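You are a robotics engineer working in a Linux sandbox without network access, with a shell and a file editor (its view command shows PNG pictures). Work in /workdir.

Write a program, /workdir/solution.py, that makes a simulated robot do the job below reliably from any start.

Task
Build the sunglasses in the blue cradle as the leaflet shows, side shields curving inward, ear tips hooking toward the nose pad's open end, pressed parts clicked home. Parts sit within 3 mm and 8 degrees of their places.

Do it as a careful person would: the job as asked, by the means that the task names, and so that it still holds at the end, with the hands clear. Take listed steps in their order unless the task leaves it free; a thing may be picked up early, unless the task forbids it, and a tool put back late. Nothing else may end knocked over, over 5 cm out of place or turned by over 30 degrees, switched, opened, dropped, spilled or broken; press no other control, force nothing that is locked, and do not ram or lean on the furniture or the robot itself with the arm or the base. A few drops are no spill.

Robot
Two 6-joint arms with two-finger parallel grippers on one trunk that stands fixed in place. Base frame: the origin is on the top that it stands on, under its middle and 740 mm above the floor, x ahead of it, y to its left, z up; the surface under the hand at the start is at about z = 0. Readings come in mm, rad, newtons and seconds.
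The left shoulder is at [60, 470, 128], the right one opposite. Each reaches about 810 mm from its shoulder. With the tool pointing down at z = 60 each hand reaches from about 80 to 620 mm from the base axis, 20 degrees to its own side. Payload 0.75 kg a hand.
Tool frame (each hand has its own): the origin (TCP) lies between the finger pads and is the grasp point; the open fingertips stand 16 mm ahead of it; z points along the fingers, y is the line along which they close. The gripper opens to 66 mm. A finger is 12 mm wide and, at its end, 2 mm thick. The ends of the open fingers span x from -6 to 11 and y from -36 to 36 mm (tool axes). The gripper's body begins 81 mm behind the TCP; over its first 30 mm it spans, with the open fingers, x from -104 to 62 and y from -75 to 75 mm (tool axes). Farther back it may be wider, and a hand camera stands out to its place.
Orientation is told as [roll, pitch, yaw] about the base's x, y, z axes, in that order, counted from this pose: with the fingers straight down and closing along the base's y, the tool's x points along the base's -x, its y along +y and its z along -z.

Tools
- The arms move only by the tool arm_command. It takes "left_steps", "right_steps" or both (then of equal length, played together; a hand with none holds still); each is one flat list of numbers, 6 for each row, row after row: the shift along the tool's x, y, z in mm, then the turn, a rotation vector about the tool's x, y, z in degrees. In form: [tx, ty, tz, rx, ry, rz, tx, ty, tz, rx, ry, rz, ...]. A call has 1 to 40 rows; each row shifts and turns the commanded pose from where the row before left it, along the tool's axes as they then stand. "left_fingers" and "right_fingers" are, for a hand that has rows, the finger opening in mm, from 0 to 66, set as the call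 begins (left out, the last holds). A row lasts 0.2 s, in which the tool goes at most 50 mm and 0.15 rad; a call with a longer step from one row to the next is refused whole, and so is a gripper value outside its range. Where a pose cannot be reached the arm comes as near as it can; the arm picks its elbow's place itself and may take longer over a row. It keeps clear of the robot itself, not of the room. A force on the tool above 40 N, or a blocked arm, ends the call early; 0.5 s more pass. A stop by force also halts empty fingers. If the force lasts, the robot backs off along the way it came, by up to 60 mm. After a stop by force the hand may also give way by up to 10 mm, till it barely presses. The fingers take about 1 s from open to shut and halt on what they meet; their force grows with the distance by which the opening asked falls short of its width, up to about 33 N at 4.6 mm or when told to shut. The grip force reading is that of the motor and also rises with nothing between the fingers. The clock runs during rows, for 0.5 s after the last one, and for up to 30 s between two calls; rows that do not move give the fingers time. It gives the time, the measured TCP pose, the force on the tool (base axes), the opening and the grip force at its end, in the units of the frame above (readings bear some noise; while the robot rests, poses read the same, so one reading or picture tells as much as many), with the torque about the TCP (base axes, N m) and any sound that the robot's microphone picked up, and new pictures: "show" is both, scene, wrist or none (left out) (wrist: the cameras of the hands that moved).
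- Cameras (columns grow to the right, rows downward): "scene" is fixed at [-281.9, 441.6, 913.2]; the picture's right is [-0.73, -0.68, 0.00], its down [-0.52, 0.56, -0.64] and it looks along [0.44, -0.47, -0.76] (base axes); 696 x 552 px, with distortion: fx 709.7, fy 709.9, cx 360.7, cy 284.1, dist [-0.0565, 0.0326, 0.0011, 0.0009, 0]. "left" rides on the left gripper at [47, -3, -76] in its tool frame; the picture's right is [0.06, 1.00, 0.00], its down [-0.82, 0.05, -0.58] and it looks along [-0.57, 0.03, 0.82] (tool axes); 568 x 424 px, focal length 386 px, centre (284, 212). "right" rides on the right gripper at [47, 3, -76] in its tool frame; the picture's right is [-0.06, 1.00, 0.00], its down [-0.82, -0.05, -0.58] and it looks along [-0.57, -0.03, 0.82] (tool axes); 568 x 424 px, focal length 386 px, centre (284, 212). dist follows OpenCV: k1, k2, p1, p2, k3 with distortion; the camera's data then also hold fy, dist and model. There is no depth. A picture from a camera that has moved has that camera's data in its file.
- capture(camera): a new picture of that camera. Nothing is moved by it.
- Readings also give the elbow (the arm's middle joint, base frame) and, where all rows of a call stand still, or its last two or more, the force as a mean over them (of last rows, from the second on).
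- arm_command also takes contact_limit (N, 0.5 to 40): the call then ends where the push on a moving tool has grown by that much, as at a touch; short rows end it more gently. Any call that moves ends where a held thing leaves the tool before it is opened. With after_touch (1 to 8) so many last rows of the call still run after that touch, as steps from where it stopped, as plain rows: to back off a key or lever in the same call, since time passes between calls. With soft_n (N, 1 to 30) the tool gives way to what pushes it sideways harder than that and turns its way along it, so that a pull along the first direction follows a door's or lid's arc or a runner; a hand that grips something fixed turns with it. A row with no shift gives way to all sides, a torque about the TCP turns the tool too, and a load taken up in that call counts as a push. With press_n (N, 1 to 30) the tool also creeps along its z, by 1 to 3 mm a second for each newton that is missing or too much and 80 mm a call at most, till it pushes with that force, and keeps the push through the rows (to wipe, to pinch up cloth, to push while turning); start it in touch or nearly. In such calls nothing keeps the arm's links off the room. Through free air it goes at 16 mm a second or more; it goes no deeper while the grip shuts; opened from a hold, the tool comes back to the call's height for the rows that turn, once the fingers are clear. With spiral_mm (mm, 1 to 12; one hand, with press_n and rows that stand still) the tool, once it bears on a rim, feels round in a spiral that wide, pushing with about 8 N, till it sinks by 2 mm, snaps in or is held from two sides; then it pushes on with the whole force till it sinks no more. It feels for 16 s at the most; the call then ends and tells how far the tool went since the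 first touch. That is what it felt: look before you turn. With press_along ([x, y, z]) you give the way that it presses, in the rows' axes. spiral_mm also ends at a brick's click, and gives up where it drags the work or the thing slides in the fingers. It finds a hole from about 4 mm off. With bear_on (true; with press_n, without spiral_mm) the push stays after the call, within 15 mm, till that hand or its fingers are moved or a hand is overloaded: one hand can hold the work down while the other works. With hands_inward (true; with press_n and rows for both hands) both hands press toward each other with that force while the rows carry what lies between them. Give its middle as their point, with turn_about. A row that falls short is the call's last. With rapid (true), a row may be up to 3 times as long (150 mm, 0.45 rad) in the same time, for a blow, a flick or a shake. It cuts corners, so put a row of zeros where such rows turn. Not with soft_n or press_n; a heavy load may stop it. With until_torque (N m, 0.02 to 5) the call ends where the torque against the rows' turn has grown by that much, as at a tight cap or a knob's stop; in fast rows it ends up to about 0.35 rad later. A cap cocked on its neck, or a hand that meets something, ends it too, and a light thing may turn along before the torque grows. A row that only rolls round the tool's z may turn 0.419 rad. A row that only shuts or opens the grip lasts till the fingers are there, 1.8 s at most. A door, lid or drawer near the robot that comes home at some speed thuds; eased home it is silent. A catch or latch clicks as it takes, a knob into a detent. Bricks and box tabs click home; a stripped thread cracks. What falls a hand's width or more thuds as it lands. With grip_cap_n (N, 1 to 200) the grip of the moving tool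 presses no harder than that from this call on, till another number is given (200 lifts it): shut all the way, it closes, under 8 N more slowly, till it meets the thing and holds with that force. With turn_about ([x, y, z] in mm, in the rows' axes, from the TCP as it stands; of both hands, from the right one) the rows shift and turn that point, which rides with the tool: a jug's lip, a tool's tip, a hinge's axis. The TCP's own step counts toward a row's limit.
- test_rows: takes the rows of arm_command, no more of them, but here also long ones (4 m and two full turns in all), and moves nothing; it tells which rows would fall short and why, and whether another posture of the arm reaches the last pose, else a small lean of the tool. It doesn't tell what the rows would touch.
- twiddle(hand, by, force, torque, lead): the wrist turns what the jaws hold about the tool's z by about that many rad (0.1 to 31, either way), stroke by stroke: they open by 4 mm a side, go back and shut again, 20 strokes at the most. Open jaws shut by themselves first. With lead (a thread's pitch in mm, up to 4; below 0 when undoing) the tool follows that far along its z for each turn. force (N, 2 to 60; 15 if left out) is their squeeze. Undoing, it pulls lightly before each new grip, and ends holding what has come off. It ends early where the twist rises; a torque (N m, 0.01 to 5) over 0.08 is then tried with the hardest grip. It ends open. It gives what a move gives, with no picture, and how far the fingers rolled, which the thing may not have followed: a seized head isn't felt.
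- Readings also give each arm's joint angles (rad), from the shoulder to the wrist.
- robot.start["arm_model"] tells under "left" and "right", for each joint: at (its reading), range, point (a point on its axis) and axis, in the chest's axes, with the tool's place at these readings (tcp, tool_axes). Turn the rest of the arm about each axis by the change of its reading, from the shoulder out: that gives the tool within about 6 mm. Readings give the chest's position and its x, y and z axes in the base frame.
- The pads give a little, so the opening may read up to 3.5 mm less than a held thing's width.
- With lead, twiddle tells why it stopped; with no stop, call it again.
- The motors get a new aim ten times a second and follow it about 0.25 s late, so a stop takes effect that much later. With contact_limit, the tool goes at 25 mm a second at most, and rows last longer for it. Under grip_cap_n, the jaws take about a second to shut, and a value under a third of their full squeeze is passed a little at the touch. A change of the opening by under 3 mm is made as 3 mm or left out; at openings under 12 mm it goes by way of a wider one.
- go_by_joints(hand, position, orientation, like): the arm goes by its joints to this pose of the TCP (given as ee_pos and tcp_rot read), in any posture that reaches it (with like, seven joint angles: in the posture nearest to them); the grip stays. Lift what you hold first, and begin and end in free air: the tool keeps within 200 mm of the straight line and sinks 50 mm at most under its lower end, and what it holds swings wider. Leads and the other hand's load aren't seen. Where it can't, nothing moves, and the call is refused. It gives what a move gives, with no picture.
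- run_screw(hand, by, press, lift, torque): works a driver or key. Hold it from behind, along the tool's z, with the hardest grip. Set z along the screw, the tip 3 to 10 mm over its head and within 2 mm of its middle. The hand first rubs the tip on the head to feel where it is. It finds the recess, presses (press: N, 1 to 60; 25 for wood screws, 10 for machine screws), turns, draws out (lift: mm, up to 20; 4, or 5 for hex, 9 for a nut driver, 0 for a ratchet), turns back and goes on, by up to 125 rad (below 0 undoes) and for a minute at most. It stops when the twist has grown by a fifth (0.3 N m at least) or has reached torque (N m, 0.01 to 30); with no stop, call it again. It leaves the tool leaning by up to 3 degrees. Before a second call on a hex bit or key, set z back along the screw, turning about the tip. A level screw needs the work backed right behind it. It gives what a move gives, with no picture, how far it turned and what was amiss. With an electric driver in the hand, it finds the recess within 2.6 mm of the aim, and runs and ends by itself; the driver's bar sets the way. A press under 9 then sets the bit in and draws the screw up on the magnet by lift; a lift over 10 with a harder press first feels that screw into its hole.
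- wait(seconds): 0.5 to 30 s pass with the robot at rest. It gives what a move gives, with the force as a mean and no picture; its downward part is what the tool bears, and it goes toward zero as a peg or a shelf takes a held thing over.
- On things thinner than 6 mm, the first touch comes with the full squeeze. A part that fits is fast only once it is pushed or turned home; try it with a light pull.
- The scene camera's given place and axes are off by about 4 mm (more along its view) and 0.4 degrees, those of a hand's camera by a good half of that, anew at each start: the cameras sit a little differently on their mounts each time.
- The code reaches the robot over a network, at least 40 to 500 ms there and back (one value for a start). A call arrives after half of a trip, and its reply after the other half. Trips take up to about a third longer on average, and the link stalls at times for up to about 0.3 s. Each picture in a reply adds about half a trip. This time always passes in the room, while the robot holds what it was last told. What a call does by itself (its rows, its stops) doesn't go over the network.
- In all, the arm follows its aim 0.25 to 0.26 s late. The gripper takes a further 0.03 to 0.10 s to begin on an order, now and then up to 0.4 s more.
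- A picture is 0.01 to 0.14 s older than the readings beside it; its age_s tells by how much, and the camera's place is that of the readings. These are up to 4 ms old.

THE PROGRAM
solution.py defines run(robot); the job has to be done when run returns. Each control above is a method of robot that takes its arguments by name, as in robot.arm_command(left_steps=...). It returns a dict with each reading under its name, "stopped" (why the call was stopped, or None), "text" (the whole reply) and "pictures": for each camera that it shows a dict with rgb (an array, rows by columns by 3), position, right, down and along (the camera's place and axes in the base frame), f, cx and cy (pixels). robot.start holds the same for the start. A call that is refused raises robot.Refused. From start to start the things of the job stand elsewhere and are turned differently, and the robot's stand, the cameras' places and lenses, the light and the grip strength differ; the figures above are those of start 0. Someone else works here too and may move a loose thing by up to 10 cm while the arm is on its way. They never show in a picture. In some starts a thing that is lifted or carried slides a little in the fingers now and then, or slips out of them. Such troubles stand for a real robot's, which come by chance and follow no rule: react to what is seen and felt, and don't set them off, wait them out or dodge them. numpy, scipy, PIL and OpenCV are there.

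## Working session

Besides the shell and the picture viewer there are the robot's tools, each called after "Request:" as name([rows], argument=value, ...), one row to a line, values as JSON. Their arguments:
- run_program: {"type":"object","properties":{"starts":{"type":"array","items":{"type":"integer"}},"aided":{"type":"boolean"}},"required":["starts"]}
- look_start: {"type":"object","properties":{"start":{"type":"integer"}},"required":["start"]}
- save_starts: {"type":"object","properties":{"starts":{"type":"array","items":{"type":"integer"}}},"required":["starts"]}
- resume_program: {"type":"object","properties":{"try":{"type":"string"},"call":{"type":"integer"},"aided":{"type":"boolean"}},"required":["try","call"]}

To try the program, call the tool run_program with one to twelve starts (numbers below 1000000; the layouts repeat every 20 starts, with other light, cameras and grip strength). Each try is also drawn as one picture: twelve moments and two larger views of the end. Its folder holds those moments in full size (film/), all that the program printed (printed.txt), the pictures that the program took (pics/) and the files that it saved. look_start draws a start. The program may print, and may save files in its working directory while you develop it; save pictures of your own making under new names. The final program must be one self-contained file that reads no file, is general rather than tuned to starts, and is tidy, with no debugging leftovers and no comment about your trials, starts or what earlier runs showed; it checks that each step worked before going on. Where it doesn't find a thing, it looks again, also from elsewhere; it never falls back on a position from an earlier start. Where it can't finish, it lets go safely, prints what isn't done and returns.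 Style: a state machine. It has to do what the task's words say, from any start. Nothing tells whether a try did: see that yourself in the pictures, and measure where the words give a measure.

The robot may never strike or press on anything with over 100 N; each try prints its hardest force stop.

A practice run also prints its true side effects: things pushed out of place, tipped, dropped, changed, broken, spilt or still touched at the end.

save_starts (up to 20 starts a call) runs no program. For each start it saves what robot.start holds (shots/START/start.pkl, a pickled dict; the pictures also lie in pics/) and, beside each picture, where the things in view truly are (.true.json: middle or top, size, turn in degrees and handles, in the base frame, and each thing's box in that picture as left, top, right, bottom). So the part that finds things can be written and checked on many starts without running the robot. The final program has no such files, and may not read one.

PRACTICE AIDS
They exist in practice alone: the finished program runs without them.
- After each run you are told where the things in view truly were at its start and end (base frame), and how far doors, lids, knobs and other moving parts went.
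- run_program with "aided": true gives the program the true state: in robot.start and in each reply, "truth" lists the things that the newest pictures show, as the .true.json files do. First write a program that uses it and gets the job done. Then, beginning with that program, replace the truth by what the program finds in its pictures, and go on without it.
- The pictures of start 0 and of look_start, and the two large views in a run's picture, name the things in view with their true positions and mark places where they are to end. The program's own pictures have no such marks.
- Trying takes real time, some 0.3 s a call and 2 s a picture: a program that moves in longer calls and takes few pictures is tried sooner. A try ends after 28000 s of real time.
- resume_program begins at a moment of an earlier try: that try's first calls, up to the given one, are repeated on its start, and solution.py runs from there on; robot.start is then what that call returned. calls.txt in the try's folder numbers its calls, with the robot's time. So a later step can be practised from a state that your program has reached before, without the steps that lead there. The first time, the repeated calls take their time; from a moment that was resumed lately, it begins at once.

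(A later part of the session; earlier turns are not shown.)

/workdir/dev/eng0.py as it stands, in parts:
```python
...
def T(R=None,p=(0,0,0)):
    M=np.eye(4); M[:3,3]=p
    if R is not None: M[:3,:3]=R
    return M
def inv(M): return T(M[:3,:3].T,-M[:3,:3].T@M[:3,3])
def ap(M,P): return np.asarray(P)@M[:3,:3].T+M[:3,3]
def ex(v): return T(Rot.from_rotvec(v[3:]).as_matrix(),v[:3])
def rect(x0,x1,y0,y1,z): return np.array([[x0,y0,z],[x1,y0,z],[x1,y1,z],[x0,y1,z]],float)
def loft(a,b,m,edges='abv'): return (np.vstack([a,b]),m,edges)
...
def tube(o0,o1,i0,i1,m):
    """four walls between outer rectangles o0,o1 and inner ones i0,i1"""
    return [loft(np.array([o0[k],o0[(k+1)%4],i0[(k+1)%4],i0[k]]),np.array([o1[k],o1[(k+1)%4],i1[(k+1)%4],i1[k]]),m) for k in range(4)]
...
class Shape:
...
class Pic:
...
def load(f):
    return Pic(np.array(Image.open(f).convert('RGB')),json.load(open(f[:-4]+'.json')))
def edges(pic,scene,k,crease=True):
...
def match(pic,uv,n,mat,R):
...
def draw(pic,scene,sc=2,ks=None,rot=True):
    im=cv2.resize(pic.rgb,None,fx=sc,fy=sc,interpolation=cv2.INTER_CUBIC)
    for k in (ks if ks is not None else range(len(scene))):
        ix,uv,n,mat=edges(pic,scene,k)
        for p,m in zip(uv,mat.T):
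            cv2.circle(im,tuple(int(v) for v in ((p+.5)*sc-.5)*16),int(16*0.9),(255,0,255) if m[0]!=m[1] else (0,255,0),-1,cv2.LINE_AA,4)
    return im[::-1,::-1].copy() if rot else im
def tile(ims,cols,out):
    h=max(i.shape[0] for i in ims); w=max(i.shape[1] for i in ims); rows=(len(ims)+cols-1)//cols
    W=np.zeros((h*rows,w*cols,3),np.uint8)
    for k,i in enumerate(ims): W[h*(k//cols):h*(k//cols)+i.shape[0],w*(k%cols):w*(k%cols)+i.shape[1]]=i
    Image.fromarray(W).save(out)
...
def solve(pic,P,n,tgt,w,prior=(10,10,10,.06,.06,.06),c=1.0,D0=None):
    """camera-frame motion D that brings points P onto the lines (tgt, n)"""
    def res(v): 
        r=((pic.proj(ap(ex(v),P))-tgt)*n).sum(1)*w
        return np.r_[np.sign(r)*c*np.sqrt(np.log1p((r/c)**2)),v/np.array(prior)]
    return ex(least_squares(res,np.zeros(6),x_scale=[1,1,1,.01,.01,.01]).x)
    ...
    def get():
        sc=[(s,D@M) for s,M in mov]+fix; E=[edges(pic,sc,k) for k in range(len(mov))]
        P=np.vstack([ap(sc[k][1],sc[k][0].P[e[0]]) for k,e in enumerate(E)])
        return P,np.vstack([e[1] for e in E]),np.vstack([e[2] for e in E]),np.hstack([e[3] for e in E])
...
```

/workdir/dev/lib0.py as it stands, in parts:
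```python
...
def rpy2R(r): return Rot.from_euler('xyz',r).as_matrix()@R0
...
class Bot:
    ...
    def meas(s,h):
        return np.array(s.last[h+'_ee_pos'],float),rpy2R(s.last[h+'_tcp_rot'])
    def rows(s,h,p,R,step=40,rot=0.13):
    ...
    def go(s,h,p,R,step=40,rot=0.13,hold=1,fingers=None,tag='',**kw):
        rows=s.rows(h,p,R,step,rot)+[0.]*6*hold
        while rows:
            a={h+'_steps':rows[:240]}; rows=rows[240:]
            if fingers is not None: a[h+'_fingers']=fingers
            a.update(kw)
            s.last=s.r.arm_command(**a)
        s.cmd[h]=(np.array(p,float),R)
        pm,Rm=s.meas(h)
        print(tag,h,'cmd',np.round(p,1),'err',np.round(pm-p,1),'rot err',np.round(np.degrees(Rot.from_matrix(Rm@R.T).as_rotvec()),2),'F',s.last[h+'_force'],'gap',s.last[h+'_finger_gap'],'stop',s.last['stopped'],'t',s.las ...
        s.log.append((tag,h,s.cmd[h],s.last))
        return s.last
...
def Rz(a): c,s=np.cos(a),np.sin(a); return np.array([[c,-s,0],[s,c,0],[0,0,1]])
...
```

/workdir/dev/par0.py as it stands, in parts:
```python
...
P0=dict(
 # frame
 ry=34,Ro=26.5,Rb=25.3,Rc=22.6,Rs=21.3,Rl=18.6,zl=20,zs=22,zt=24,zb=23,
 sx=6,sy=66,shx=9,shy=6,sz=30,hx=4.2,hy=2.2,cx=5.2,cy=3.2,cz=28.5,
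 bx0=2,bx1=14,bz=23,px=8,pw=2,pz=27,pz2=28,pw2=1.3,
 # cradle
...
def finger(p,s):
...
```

View /tmp/a.png

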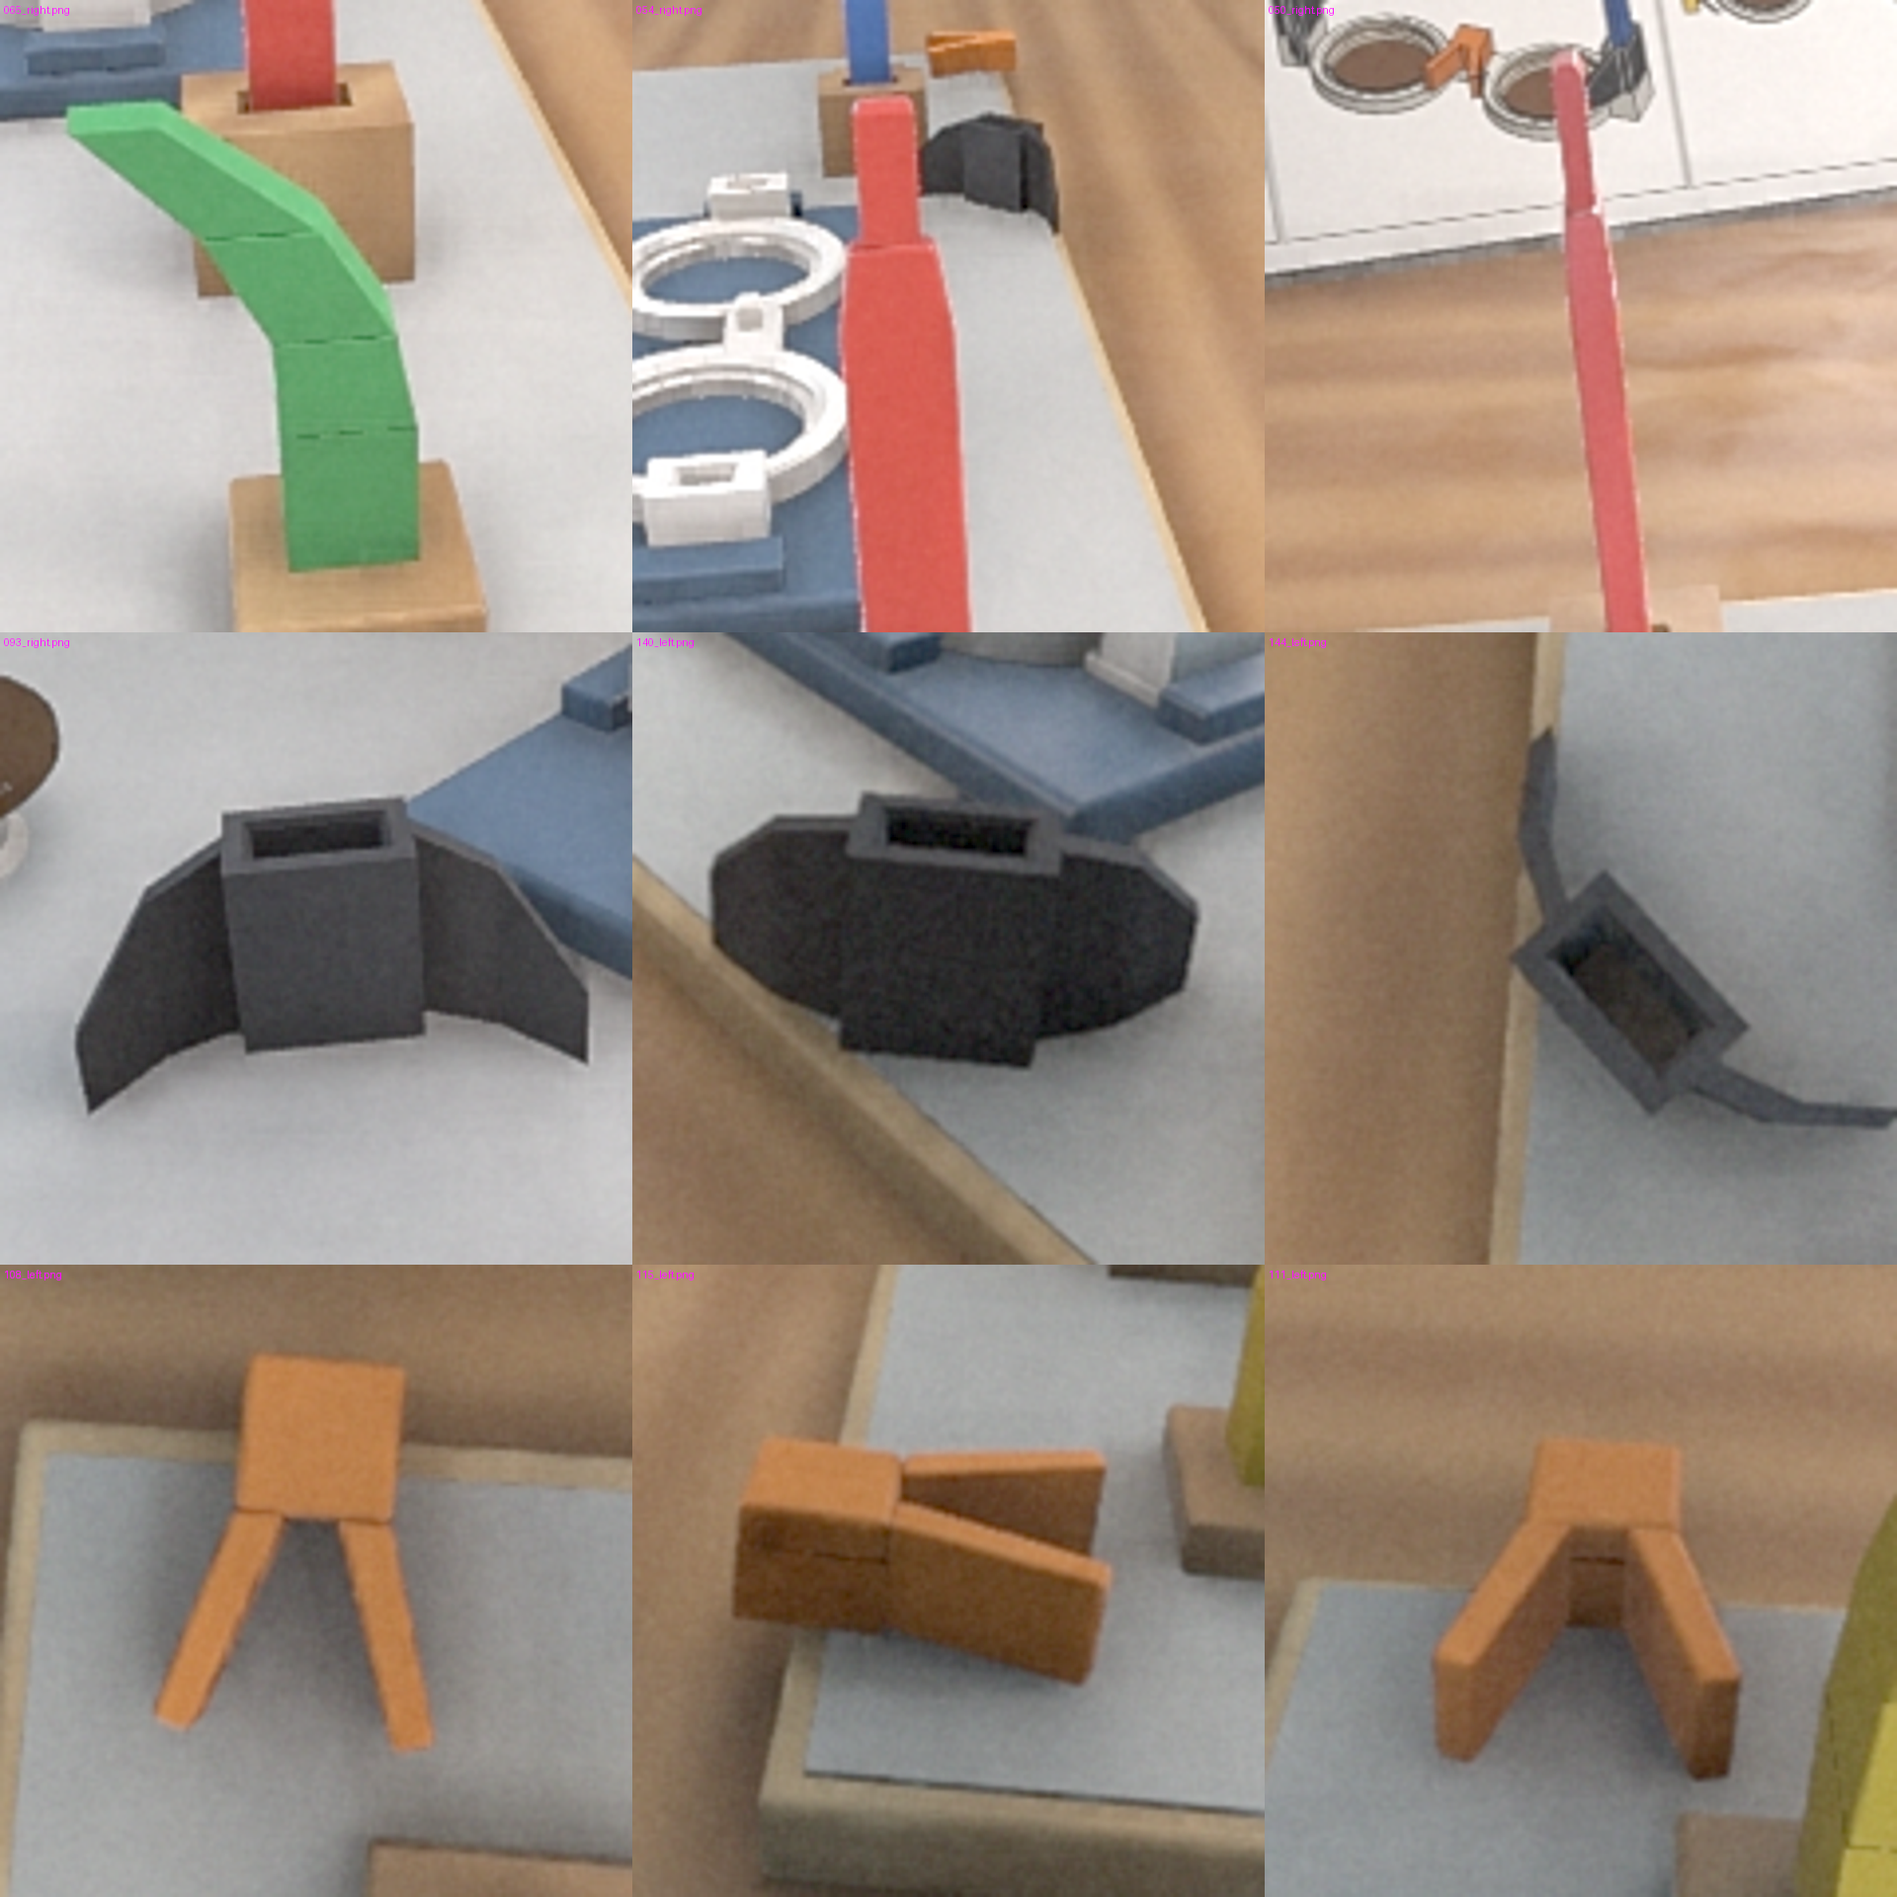

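```bash
cd /workdir; cat >> dev/par0.py <<'EOF'
P0.update(kx0=-37,kx1=37,ax=35,
 t1=10,t2=78,t3=87,t4=100,t5=101,tx=6,ty=2.5,t3x=4.5,t3y=1.8,t4x=3,t4y=1.5,t5x=2.4,t5y=1.0,t0x=4,t0y=2,
 e0x=7,e0y=4.5,e1z=15,e2z=26,e2a=-7.5,e2b=5.5,e2y=4,e3z=37,e3a=-13.5,e3b=-1.5,e3y=3.5,e4z=48,e4a=-23,e4b=-14,e4y=3,
 wx=9,wy=5.5,wix=6.5,wiy=3,wz=22,w0a=-2.5,w0b=0.5,w0l=0,w0h=22,w1x=18,w1a=2,w1b=4.5,w1l=0,w1h=20,w2x=24.5,w2a=10.5,w2b=12.5,w2l=0,w2h=11,
 qx=5.5,qy=5.5,qz=11,q0a=2.2,q0b=5.5,q0l=0.5,q0h=11,q1x=-24.5,q1a=8,q1b=11,q1l=1,q1h=10.5,
)
def crect(a,b,z): return rect(-a,a,-b,b,z)
def temple(p,m):
    return [loft(crect(p['t0x'],p['t0y'],0),crect(p['t0x'],p['t0y'],p['t1']),m),
     loft(crect(p['tx'],p['ty'],p['t1']),crect(p['tx'],p['ty'],p['t2']),m),
     loft(crect(p['tx'],p['ty'],p['t2']),crect(p['t3x'],p['t3y'],p['t3']),m,'bv'),
     loft(crect(p['t4x'],p['t4y'],p['t3']),crect(p['t4x'],p['t4y'],p['t4']),m,'v'),
     loft(crect(p['t4x'],p['t4y'],p['t4']),crect(p['t5x'],p['t5y'],p['t5']),m,'b')]
def eartip(p,m):
    s=[crect(p['e0x'],p['e0y'],0),crect(p['e0x'],p['e0y'],p['e1z'])]+[rect(p[f'e{k}a'],p[f'e{k}b'],-p[f'e{k}y'],p[f'e{k}y'],p[f'e{k}z']) for k in(2,3,4)]
    return [loft(a,b,m) for a,b in zip(s,s[1:])]
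def yz(x,a,b,l,h): return np.array([[x,a,l],[x,b,l],[x,b,h],[x,a,h]],float)
def shield(p):
    S=tube(crect(p['wx'],p['wy'],0),crect(p['wx'],p['wy'],p['wz']),crect(p['wix'],p['wiy'],0),crect(p['wix'],p['wiy'],p['wz']),'black')
    for s in(-1,1):
        c=[yz(s*p['wx' if k==0 else f'w{k}x'],*[p[f'w{k}{u}'] for u in 'ablh']) for k in range(3)]
        S+=[loft(c[0],c[1],'black','v'),loft(c[1],c[2],'black','bv')]
    return S
def nose(p):
    S=[loft(crect(p['qx'],p['qy'],0),crect(p['qx'],p['qy'],p['qz']),'orange')]
    for s in(-1,1): S+=[loft(yz(-p['qx'],s*p['q0a'],s*p['q0b'],p['q0l'],p['q0h']),yz(p['q1x'],s*p['q1a'],s*p['q1b'],p['q1l'],p['q1h']),'orange','bv')]
    return S
EOF
cat > dev/ba.py <<'EOF'
import sys; sys.path.insert(0,'dev')
from par0 import *
from lib0 import rpy2R,Rz
import pickle,glob,time,scipy.sparse as sp, scipy.sparse.linalg as spl
np.set_printoptions(precision=2,suppress=True,linewidth=170)
L=[r for r in pickle.load(open('runs/004_start0/log.pkl','rb')) if r[3].get('pictures')]
build=dict(frame=frame,board=board,red=lambda p:temple(p,'red'),blue=lambda p:temple(p,'blue'),green=lambda p:eartip(p,'green'),yellow=lambda p:eartip(p,'yellow'),s1=shield,s2=shield,nose=nose)
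def sh(c,yaw): R=Rz(np.radians(yaw+90)); return T(R,np.array([c[0]-195,c[1]+30,9])-R@[0,3.5,0])
import os
if os.path.exists('/tmp/ba.pkl'): p,O,C=pickle.load(open('/tmp/ba.pkl','rb')); p={**P0,**p}
else:
  p=dict(P0); C=pickle.load(open('/tmp/init.pkl','rb'))
  O=dict(frame=T(),board=T(),red=T(p=(35,-135,9)),blue=T(p=(35,135,9)),green=T(p=(35,-205,15)),yellow=T(p=(35,205,15)),s1=sh((132,35),50+180),s2=sh((261,64),47+180),nose=T(p=(79.5,223,9)))
pics=[];FX=[];READ=[]
FG=[Shape(finger(P0,s)) for s in(-1,1)]
for tag,h,c,r in L:
    pic=Pic(r['pictures'][h]['rgb'],r['pictures'][h]); H=inv(pic.read)@T(rpy2R(r[h+'_tcp_rot']),r[h+'_ee_pos']); g=r[h+'_finger_gap']-3
    pics.append(pic); FX.append([(FG[0],H@T(p=(0,-g/2,0))),(FG[1],H@T(p=(0,g/2,0)))]); READ.append(inv(pic.read)@T(p=(195,-30,0)))
names=list(build); keys=[k for k in p if k[0]!='f']
tight=dict(ly=130,oy=250,lx=-75,sz=30,az=33,ox0=-120,ox1=80,t5=101,wz=22,e4z=48,qz=11,ax=35,ex=35)
def step(R,use):
    global p
    S={n:Shape(build[n](p)) for n in names}
    dV={}
    for n in names:
        for ki,k in enumerate(keys):
            V=np.vstack([v for v,m,e in build[n]({**p,k:p[k]+.01})]); d=(V-S[n].V)/.01
            if np.abs(d).max()>0: dV.setdefault(n,[]).append((ki,d[S[n].i]*(1-S[n].t)+d[S[n].j]*S[n].t))
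    nP=len(keys); nO=6*len(names); N=nP+nO+6*len(pics); A=np.zeros((N,N)); b=np.zeros(N); q=[]
    for ii,pic in enumerate(pics):
        sc=[(S[n],C[ii]@O[n]) for n in names]+FX[ii]; good=[]
        for k,n in enumerate(names):
            if n=='yellow' and ii>=28: continue
            ix,uv,nn,mat=edges(pic,sc,k)
            if R>3: kk=mat[0]!=mat[1]; ix,uv,nn,mat=ix[kk],uv[kk],nn[kk],mat[:,kk]
            if len(ix)==0: continue
            off,st=match(pic,uv,nn,mat,R); M=sc[k][1]; Pl=S[n].P[ix]; P=ap(M,Pl)
            g=np.c_[nn*pic.f/P[:,2:],-(nn*P[:,:2]).sum(1)*pic.f/P[:,2]**2]; gl=g@M[:3,:3]
            J=np.zeros((len(ix),N)); J[:,nP+nO+6*ii:nP+nO+6*ii+6]=np.c_[g,np.cross(P,g)]
            if ii in use:
                J[:,nP+6*k:nP+6*k+6]=np.c_[gl,np.cross(Pl,gl)]
                for ki,d in dV.get(n,[]): J[:,ki]=(d[ix]*gl).sum(1)
            w=np.clip(st/15,0,1)**2/(1+(off/(R/3))**2)*np.clip(200/P[:,2],0,1)**2
            nz=np.nonzero(np.abs(J).sum(0))[0]; J=J[:,nz]
            A[np.ix_(nz,nz)]+=J.T@(J*w[:,None]); b[nz]+=J.T@(w*off); good+=list((np.abs(off)<.7)&(st>4))
        q.append(np.mean(good))
        E=C[ii]@inv(READ[ii]); e=np.r_[E[:3,3],Rot.from_matrix(E[:3,:3]).as_rotvec()]; W=1/np.array([6,6,6,.05,.05,.05])**2
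        j=nP+nO+6*ii+np.arange(6); A[j,j]+=W; b[j]-=W*e
    for ki,k in enumerate(keys):
        W=1e4 if k in tight else 0.5; A[ki,ki]+=W+.5; b[ki]-=W*(p[k]-tight.get(k,P0[k]))
    for k,n in enumerate(names):
        j=nP+6*k+np.arange(6); W=np.array([.1,.1,1,100,100,100.])
        if n=='board': W=W*1e9
        if n=='frame': W=W*1e9
        if n in('red','blue','green','yellow','s1','s2'): W[2]=1e7
        if n in('green','yellow','s1','s2'): W[3:5]=1e9
        A[j,j]+=W
    x=np.linalg.solve(A,b)
    for ki,k in enumerate(keys): p[k]+=x[ki]
    for k,n in enumerate(names): O[n]=O[n]@ex(x[nP+6*k:nP+6*k+6])
    for ii in range(len(pics)): C[ii]=ex(x[nP+nO+6*ii:nP+nO+6*ii+6])@C[ii]
    return np.array(q),S
if __name__=='__main__':
  for R in [int(a) for a in sys.argv[1:]]:
    q,S=step(R,range(39)); print(R,q.mean())
  print(q); print({k:round(float(p[k]),2) for k in keys})
  for n in names: print(n,O[n][:3,3],np.degrees(Rot.from_matrix(O[n][:3,:3]).as_rotvec()))
  pickle.dump((p,O,C),open('/tmp/ba.pkl','wb'))
  ims=[draw(pics[i],[(S[n],C[i]@O[n]) for n in names]+FX[i],2,range(len(names)))[130:730,290:850] for i in range(39)]
  for i,im in enumerate(ims): ims[i]=im.copy(); cv2.putText(ims[i],str(i),(5,30),0,1,(255,255,0),2)
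  pickle.dump(ims,open('/tmp/ims.pkl','wb'))
  tile([ims[i] for i in(4,13,14,16,18,23,25,26,28,29,35,36)],4,'/tmp/a.png')
EOF
rm -f /tmp/ba.pkl; time python3 dev/ba.py 8 8 8 8 6 6 6 4 4 4
```

```text
8 0.3434998957954662
8 0.4288410298729423
8 0.477602687218815
8 0.519293371797284
6 0.5636813903215935
6 0.6099734319793593
6 0.6577510849041862
4 0.6856852421908515
4 0.7051821127718655
4 0.7177750847251562
[0.75 0.67 0.72 0.69 0.82 0.83 0.79 0.8  0.88 0.85 0.82 0.76 0.77 0.79 0.85 0.84 0.83 0.91 0.93 0.96 0.77 0.67 0.79 0.72 0.68 0.63 0.57 0.71 0.76 0.59 0.4  0.64 0.47
 0.41 0.18 0.63 0.66 0.7  0.74]
{'ry': 34.01, 'Ro': 26.4, 'Rb': 26.1, 'Rc': 22.65, 'Rs': 21.3, 'Rl': 18.79, 'zl': 20.45, 'zs': 22.0, 'zt': 23.8, 'zb': 23.4, 'sx': 4.03, 'sy': 66.13, 'shx': 9.05, 'shy': 5.61, 'sz': 30.0, 'hx': 4.31, 'hy': 2.34, 'cx': 4.94, 'cy': 3.34, 'cz': 28.33, 'bx0': 2.2, 'bx1': 12.97, 'bz': 23.17, 'px': 7.4, 'pw': 2.16, 'pz': 27.04, 'pz2': 29.53, 'pw2': 2.17, 'kx0': -37.33, 'kx1': 37.22, 'ky': 82.29, 'tz': 21.0, 'tw': 12.0, 'tx0': 27.2, 'tx1': 35.0, 'ty0': 72.7, 'ty1': 80.0, 'ox0': -120.0, 'ox1': 80.0, 'oy': 250.0, 'mi': 0.85, 'ax': 35.0, 'ayl': 135.25, 'ayr': -134.83, 'ahx': 14.94, 'ahy': 10.99, 'az': 33.0, 'slx': 7.75, 'sly': 4.17, 'ex': 35.0, 'eyl': 205.19, 'eyr': -204.55, 'ehx': 11.6, 'ehy': 11.83, 'ez': 14.7, 'nx0': -107.87, 'nx1': -64.18, 'nhy': 16.92, 'nz': 14.23, 'npx': -76.0, 'npw': 1.82, 'npz': 17.07, 'lx': -75.0, 'ly': 130.0, 'lr': 13.0, 'lr2': 15.0, 't1': 10.0, 't2': 75.44, 't3': 85.4, 't4': 100.0, 't5': 101.0, 'tx': 5.7, 'ty': 2.22, 't3x': 4.24, 't3y': 1.76, 't4x': 3.07, 't4y': 1.34, 't5x': 4.01, 't5y': 1.58, 't0x': 4.0, 't0y': 2.0, 'e0x': 6.44, 'e0y': 4.46, 'e1z': 14.99, 'e2z': 25.88, 'e2a': -6.74, 'e2b': 4.78, 'e2y': 3.85, 'e3z': 36.88, 'e3a': -12.3, 'e3b': -1.62, 'e3y':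 3.29, 'e4z': 48.0, 'e4a': -22.9, 'e4b': -15.14, 'e4y': 2.58, 'wx': 9.23, 'wy': 2.87, 'wix': 6.7, 'wiy': 2.98, 'wz': 22.0, 'w0a': 1.37, 'w0b': 2.37, 'w0l': -0.2, 'w0h': 22.85, 'w1x': 18.18, 'w1a': -2.97, 'w1b': -0.04, 'w1l': -3.48, 'w1h': 17.52, 'w2x': 24.27, 'w2a': -9.62, 'w2b': 10.78, 'w2l': 2.37, 'w2h': 8.57, 'qx': 5.84, 'qy': 6.01, 'qz': 11.0, 'q0a': 3.62, 'q0b': 7.16, 'q0l': 2.32, 'q0h': 8.14, 'q1x': -23.48, 'q1a': 7.85, 'q1b': 10.96, 'q1l': 1.74, 'q1h': 9.93}
frame [0. 0. 0.] [-0.  0. -0.]
board [-0. -0. -0.] [ 0. -0.  0.]
red [  35.02 -135.25    9.01] [-1.67 -0.15  5.23]
blue [ 34.81 135.18   9.  ] [-0.73 -0.12  0.14]
green [  34.98 -204.69   15.  ] [ 0.   -0.    0.41]
yellow [ 34.94 205.12  15.  ] [-0.    0.    0.82]
s1 [-62.86  66.08   9.  ] [  0.    -0.   -40.12]
s2 [66.24 94.36  9.  ] [ -0.     0.   -43.62]
nose [ 79.   223.23   8.82] [-0.85 -3.27 -1.33]
real	0m20.219s
user	0m33.372s
sys	0m0.370s
```

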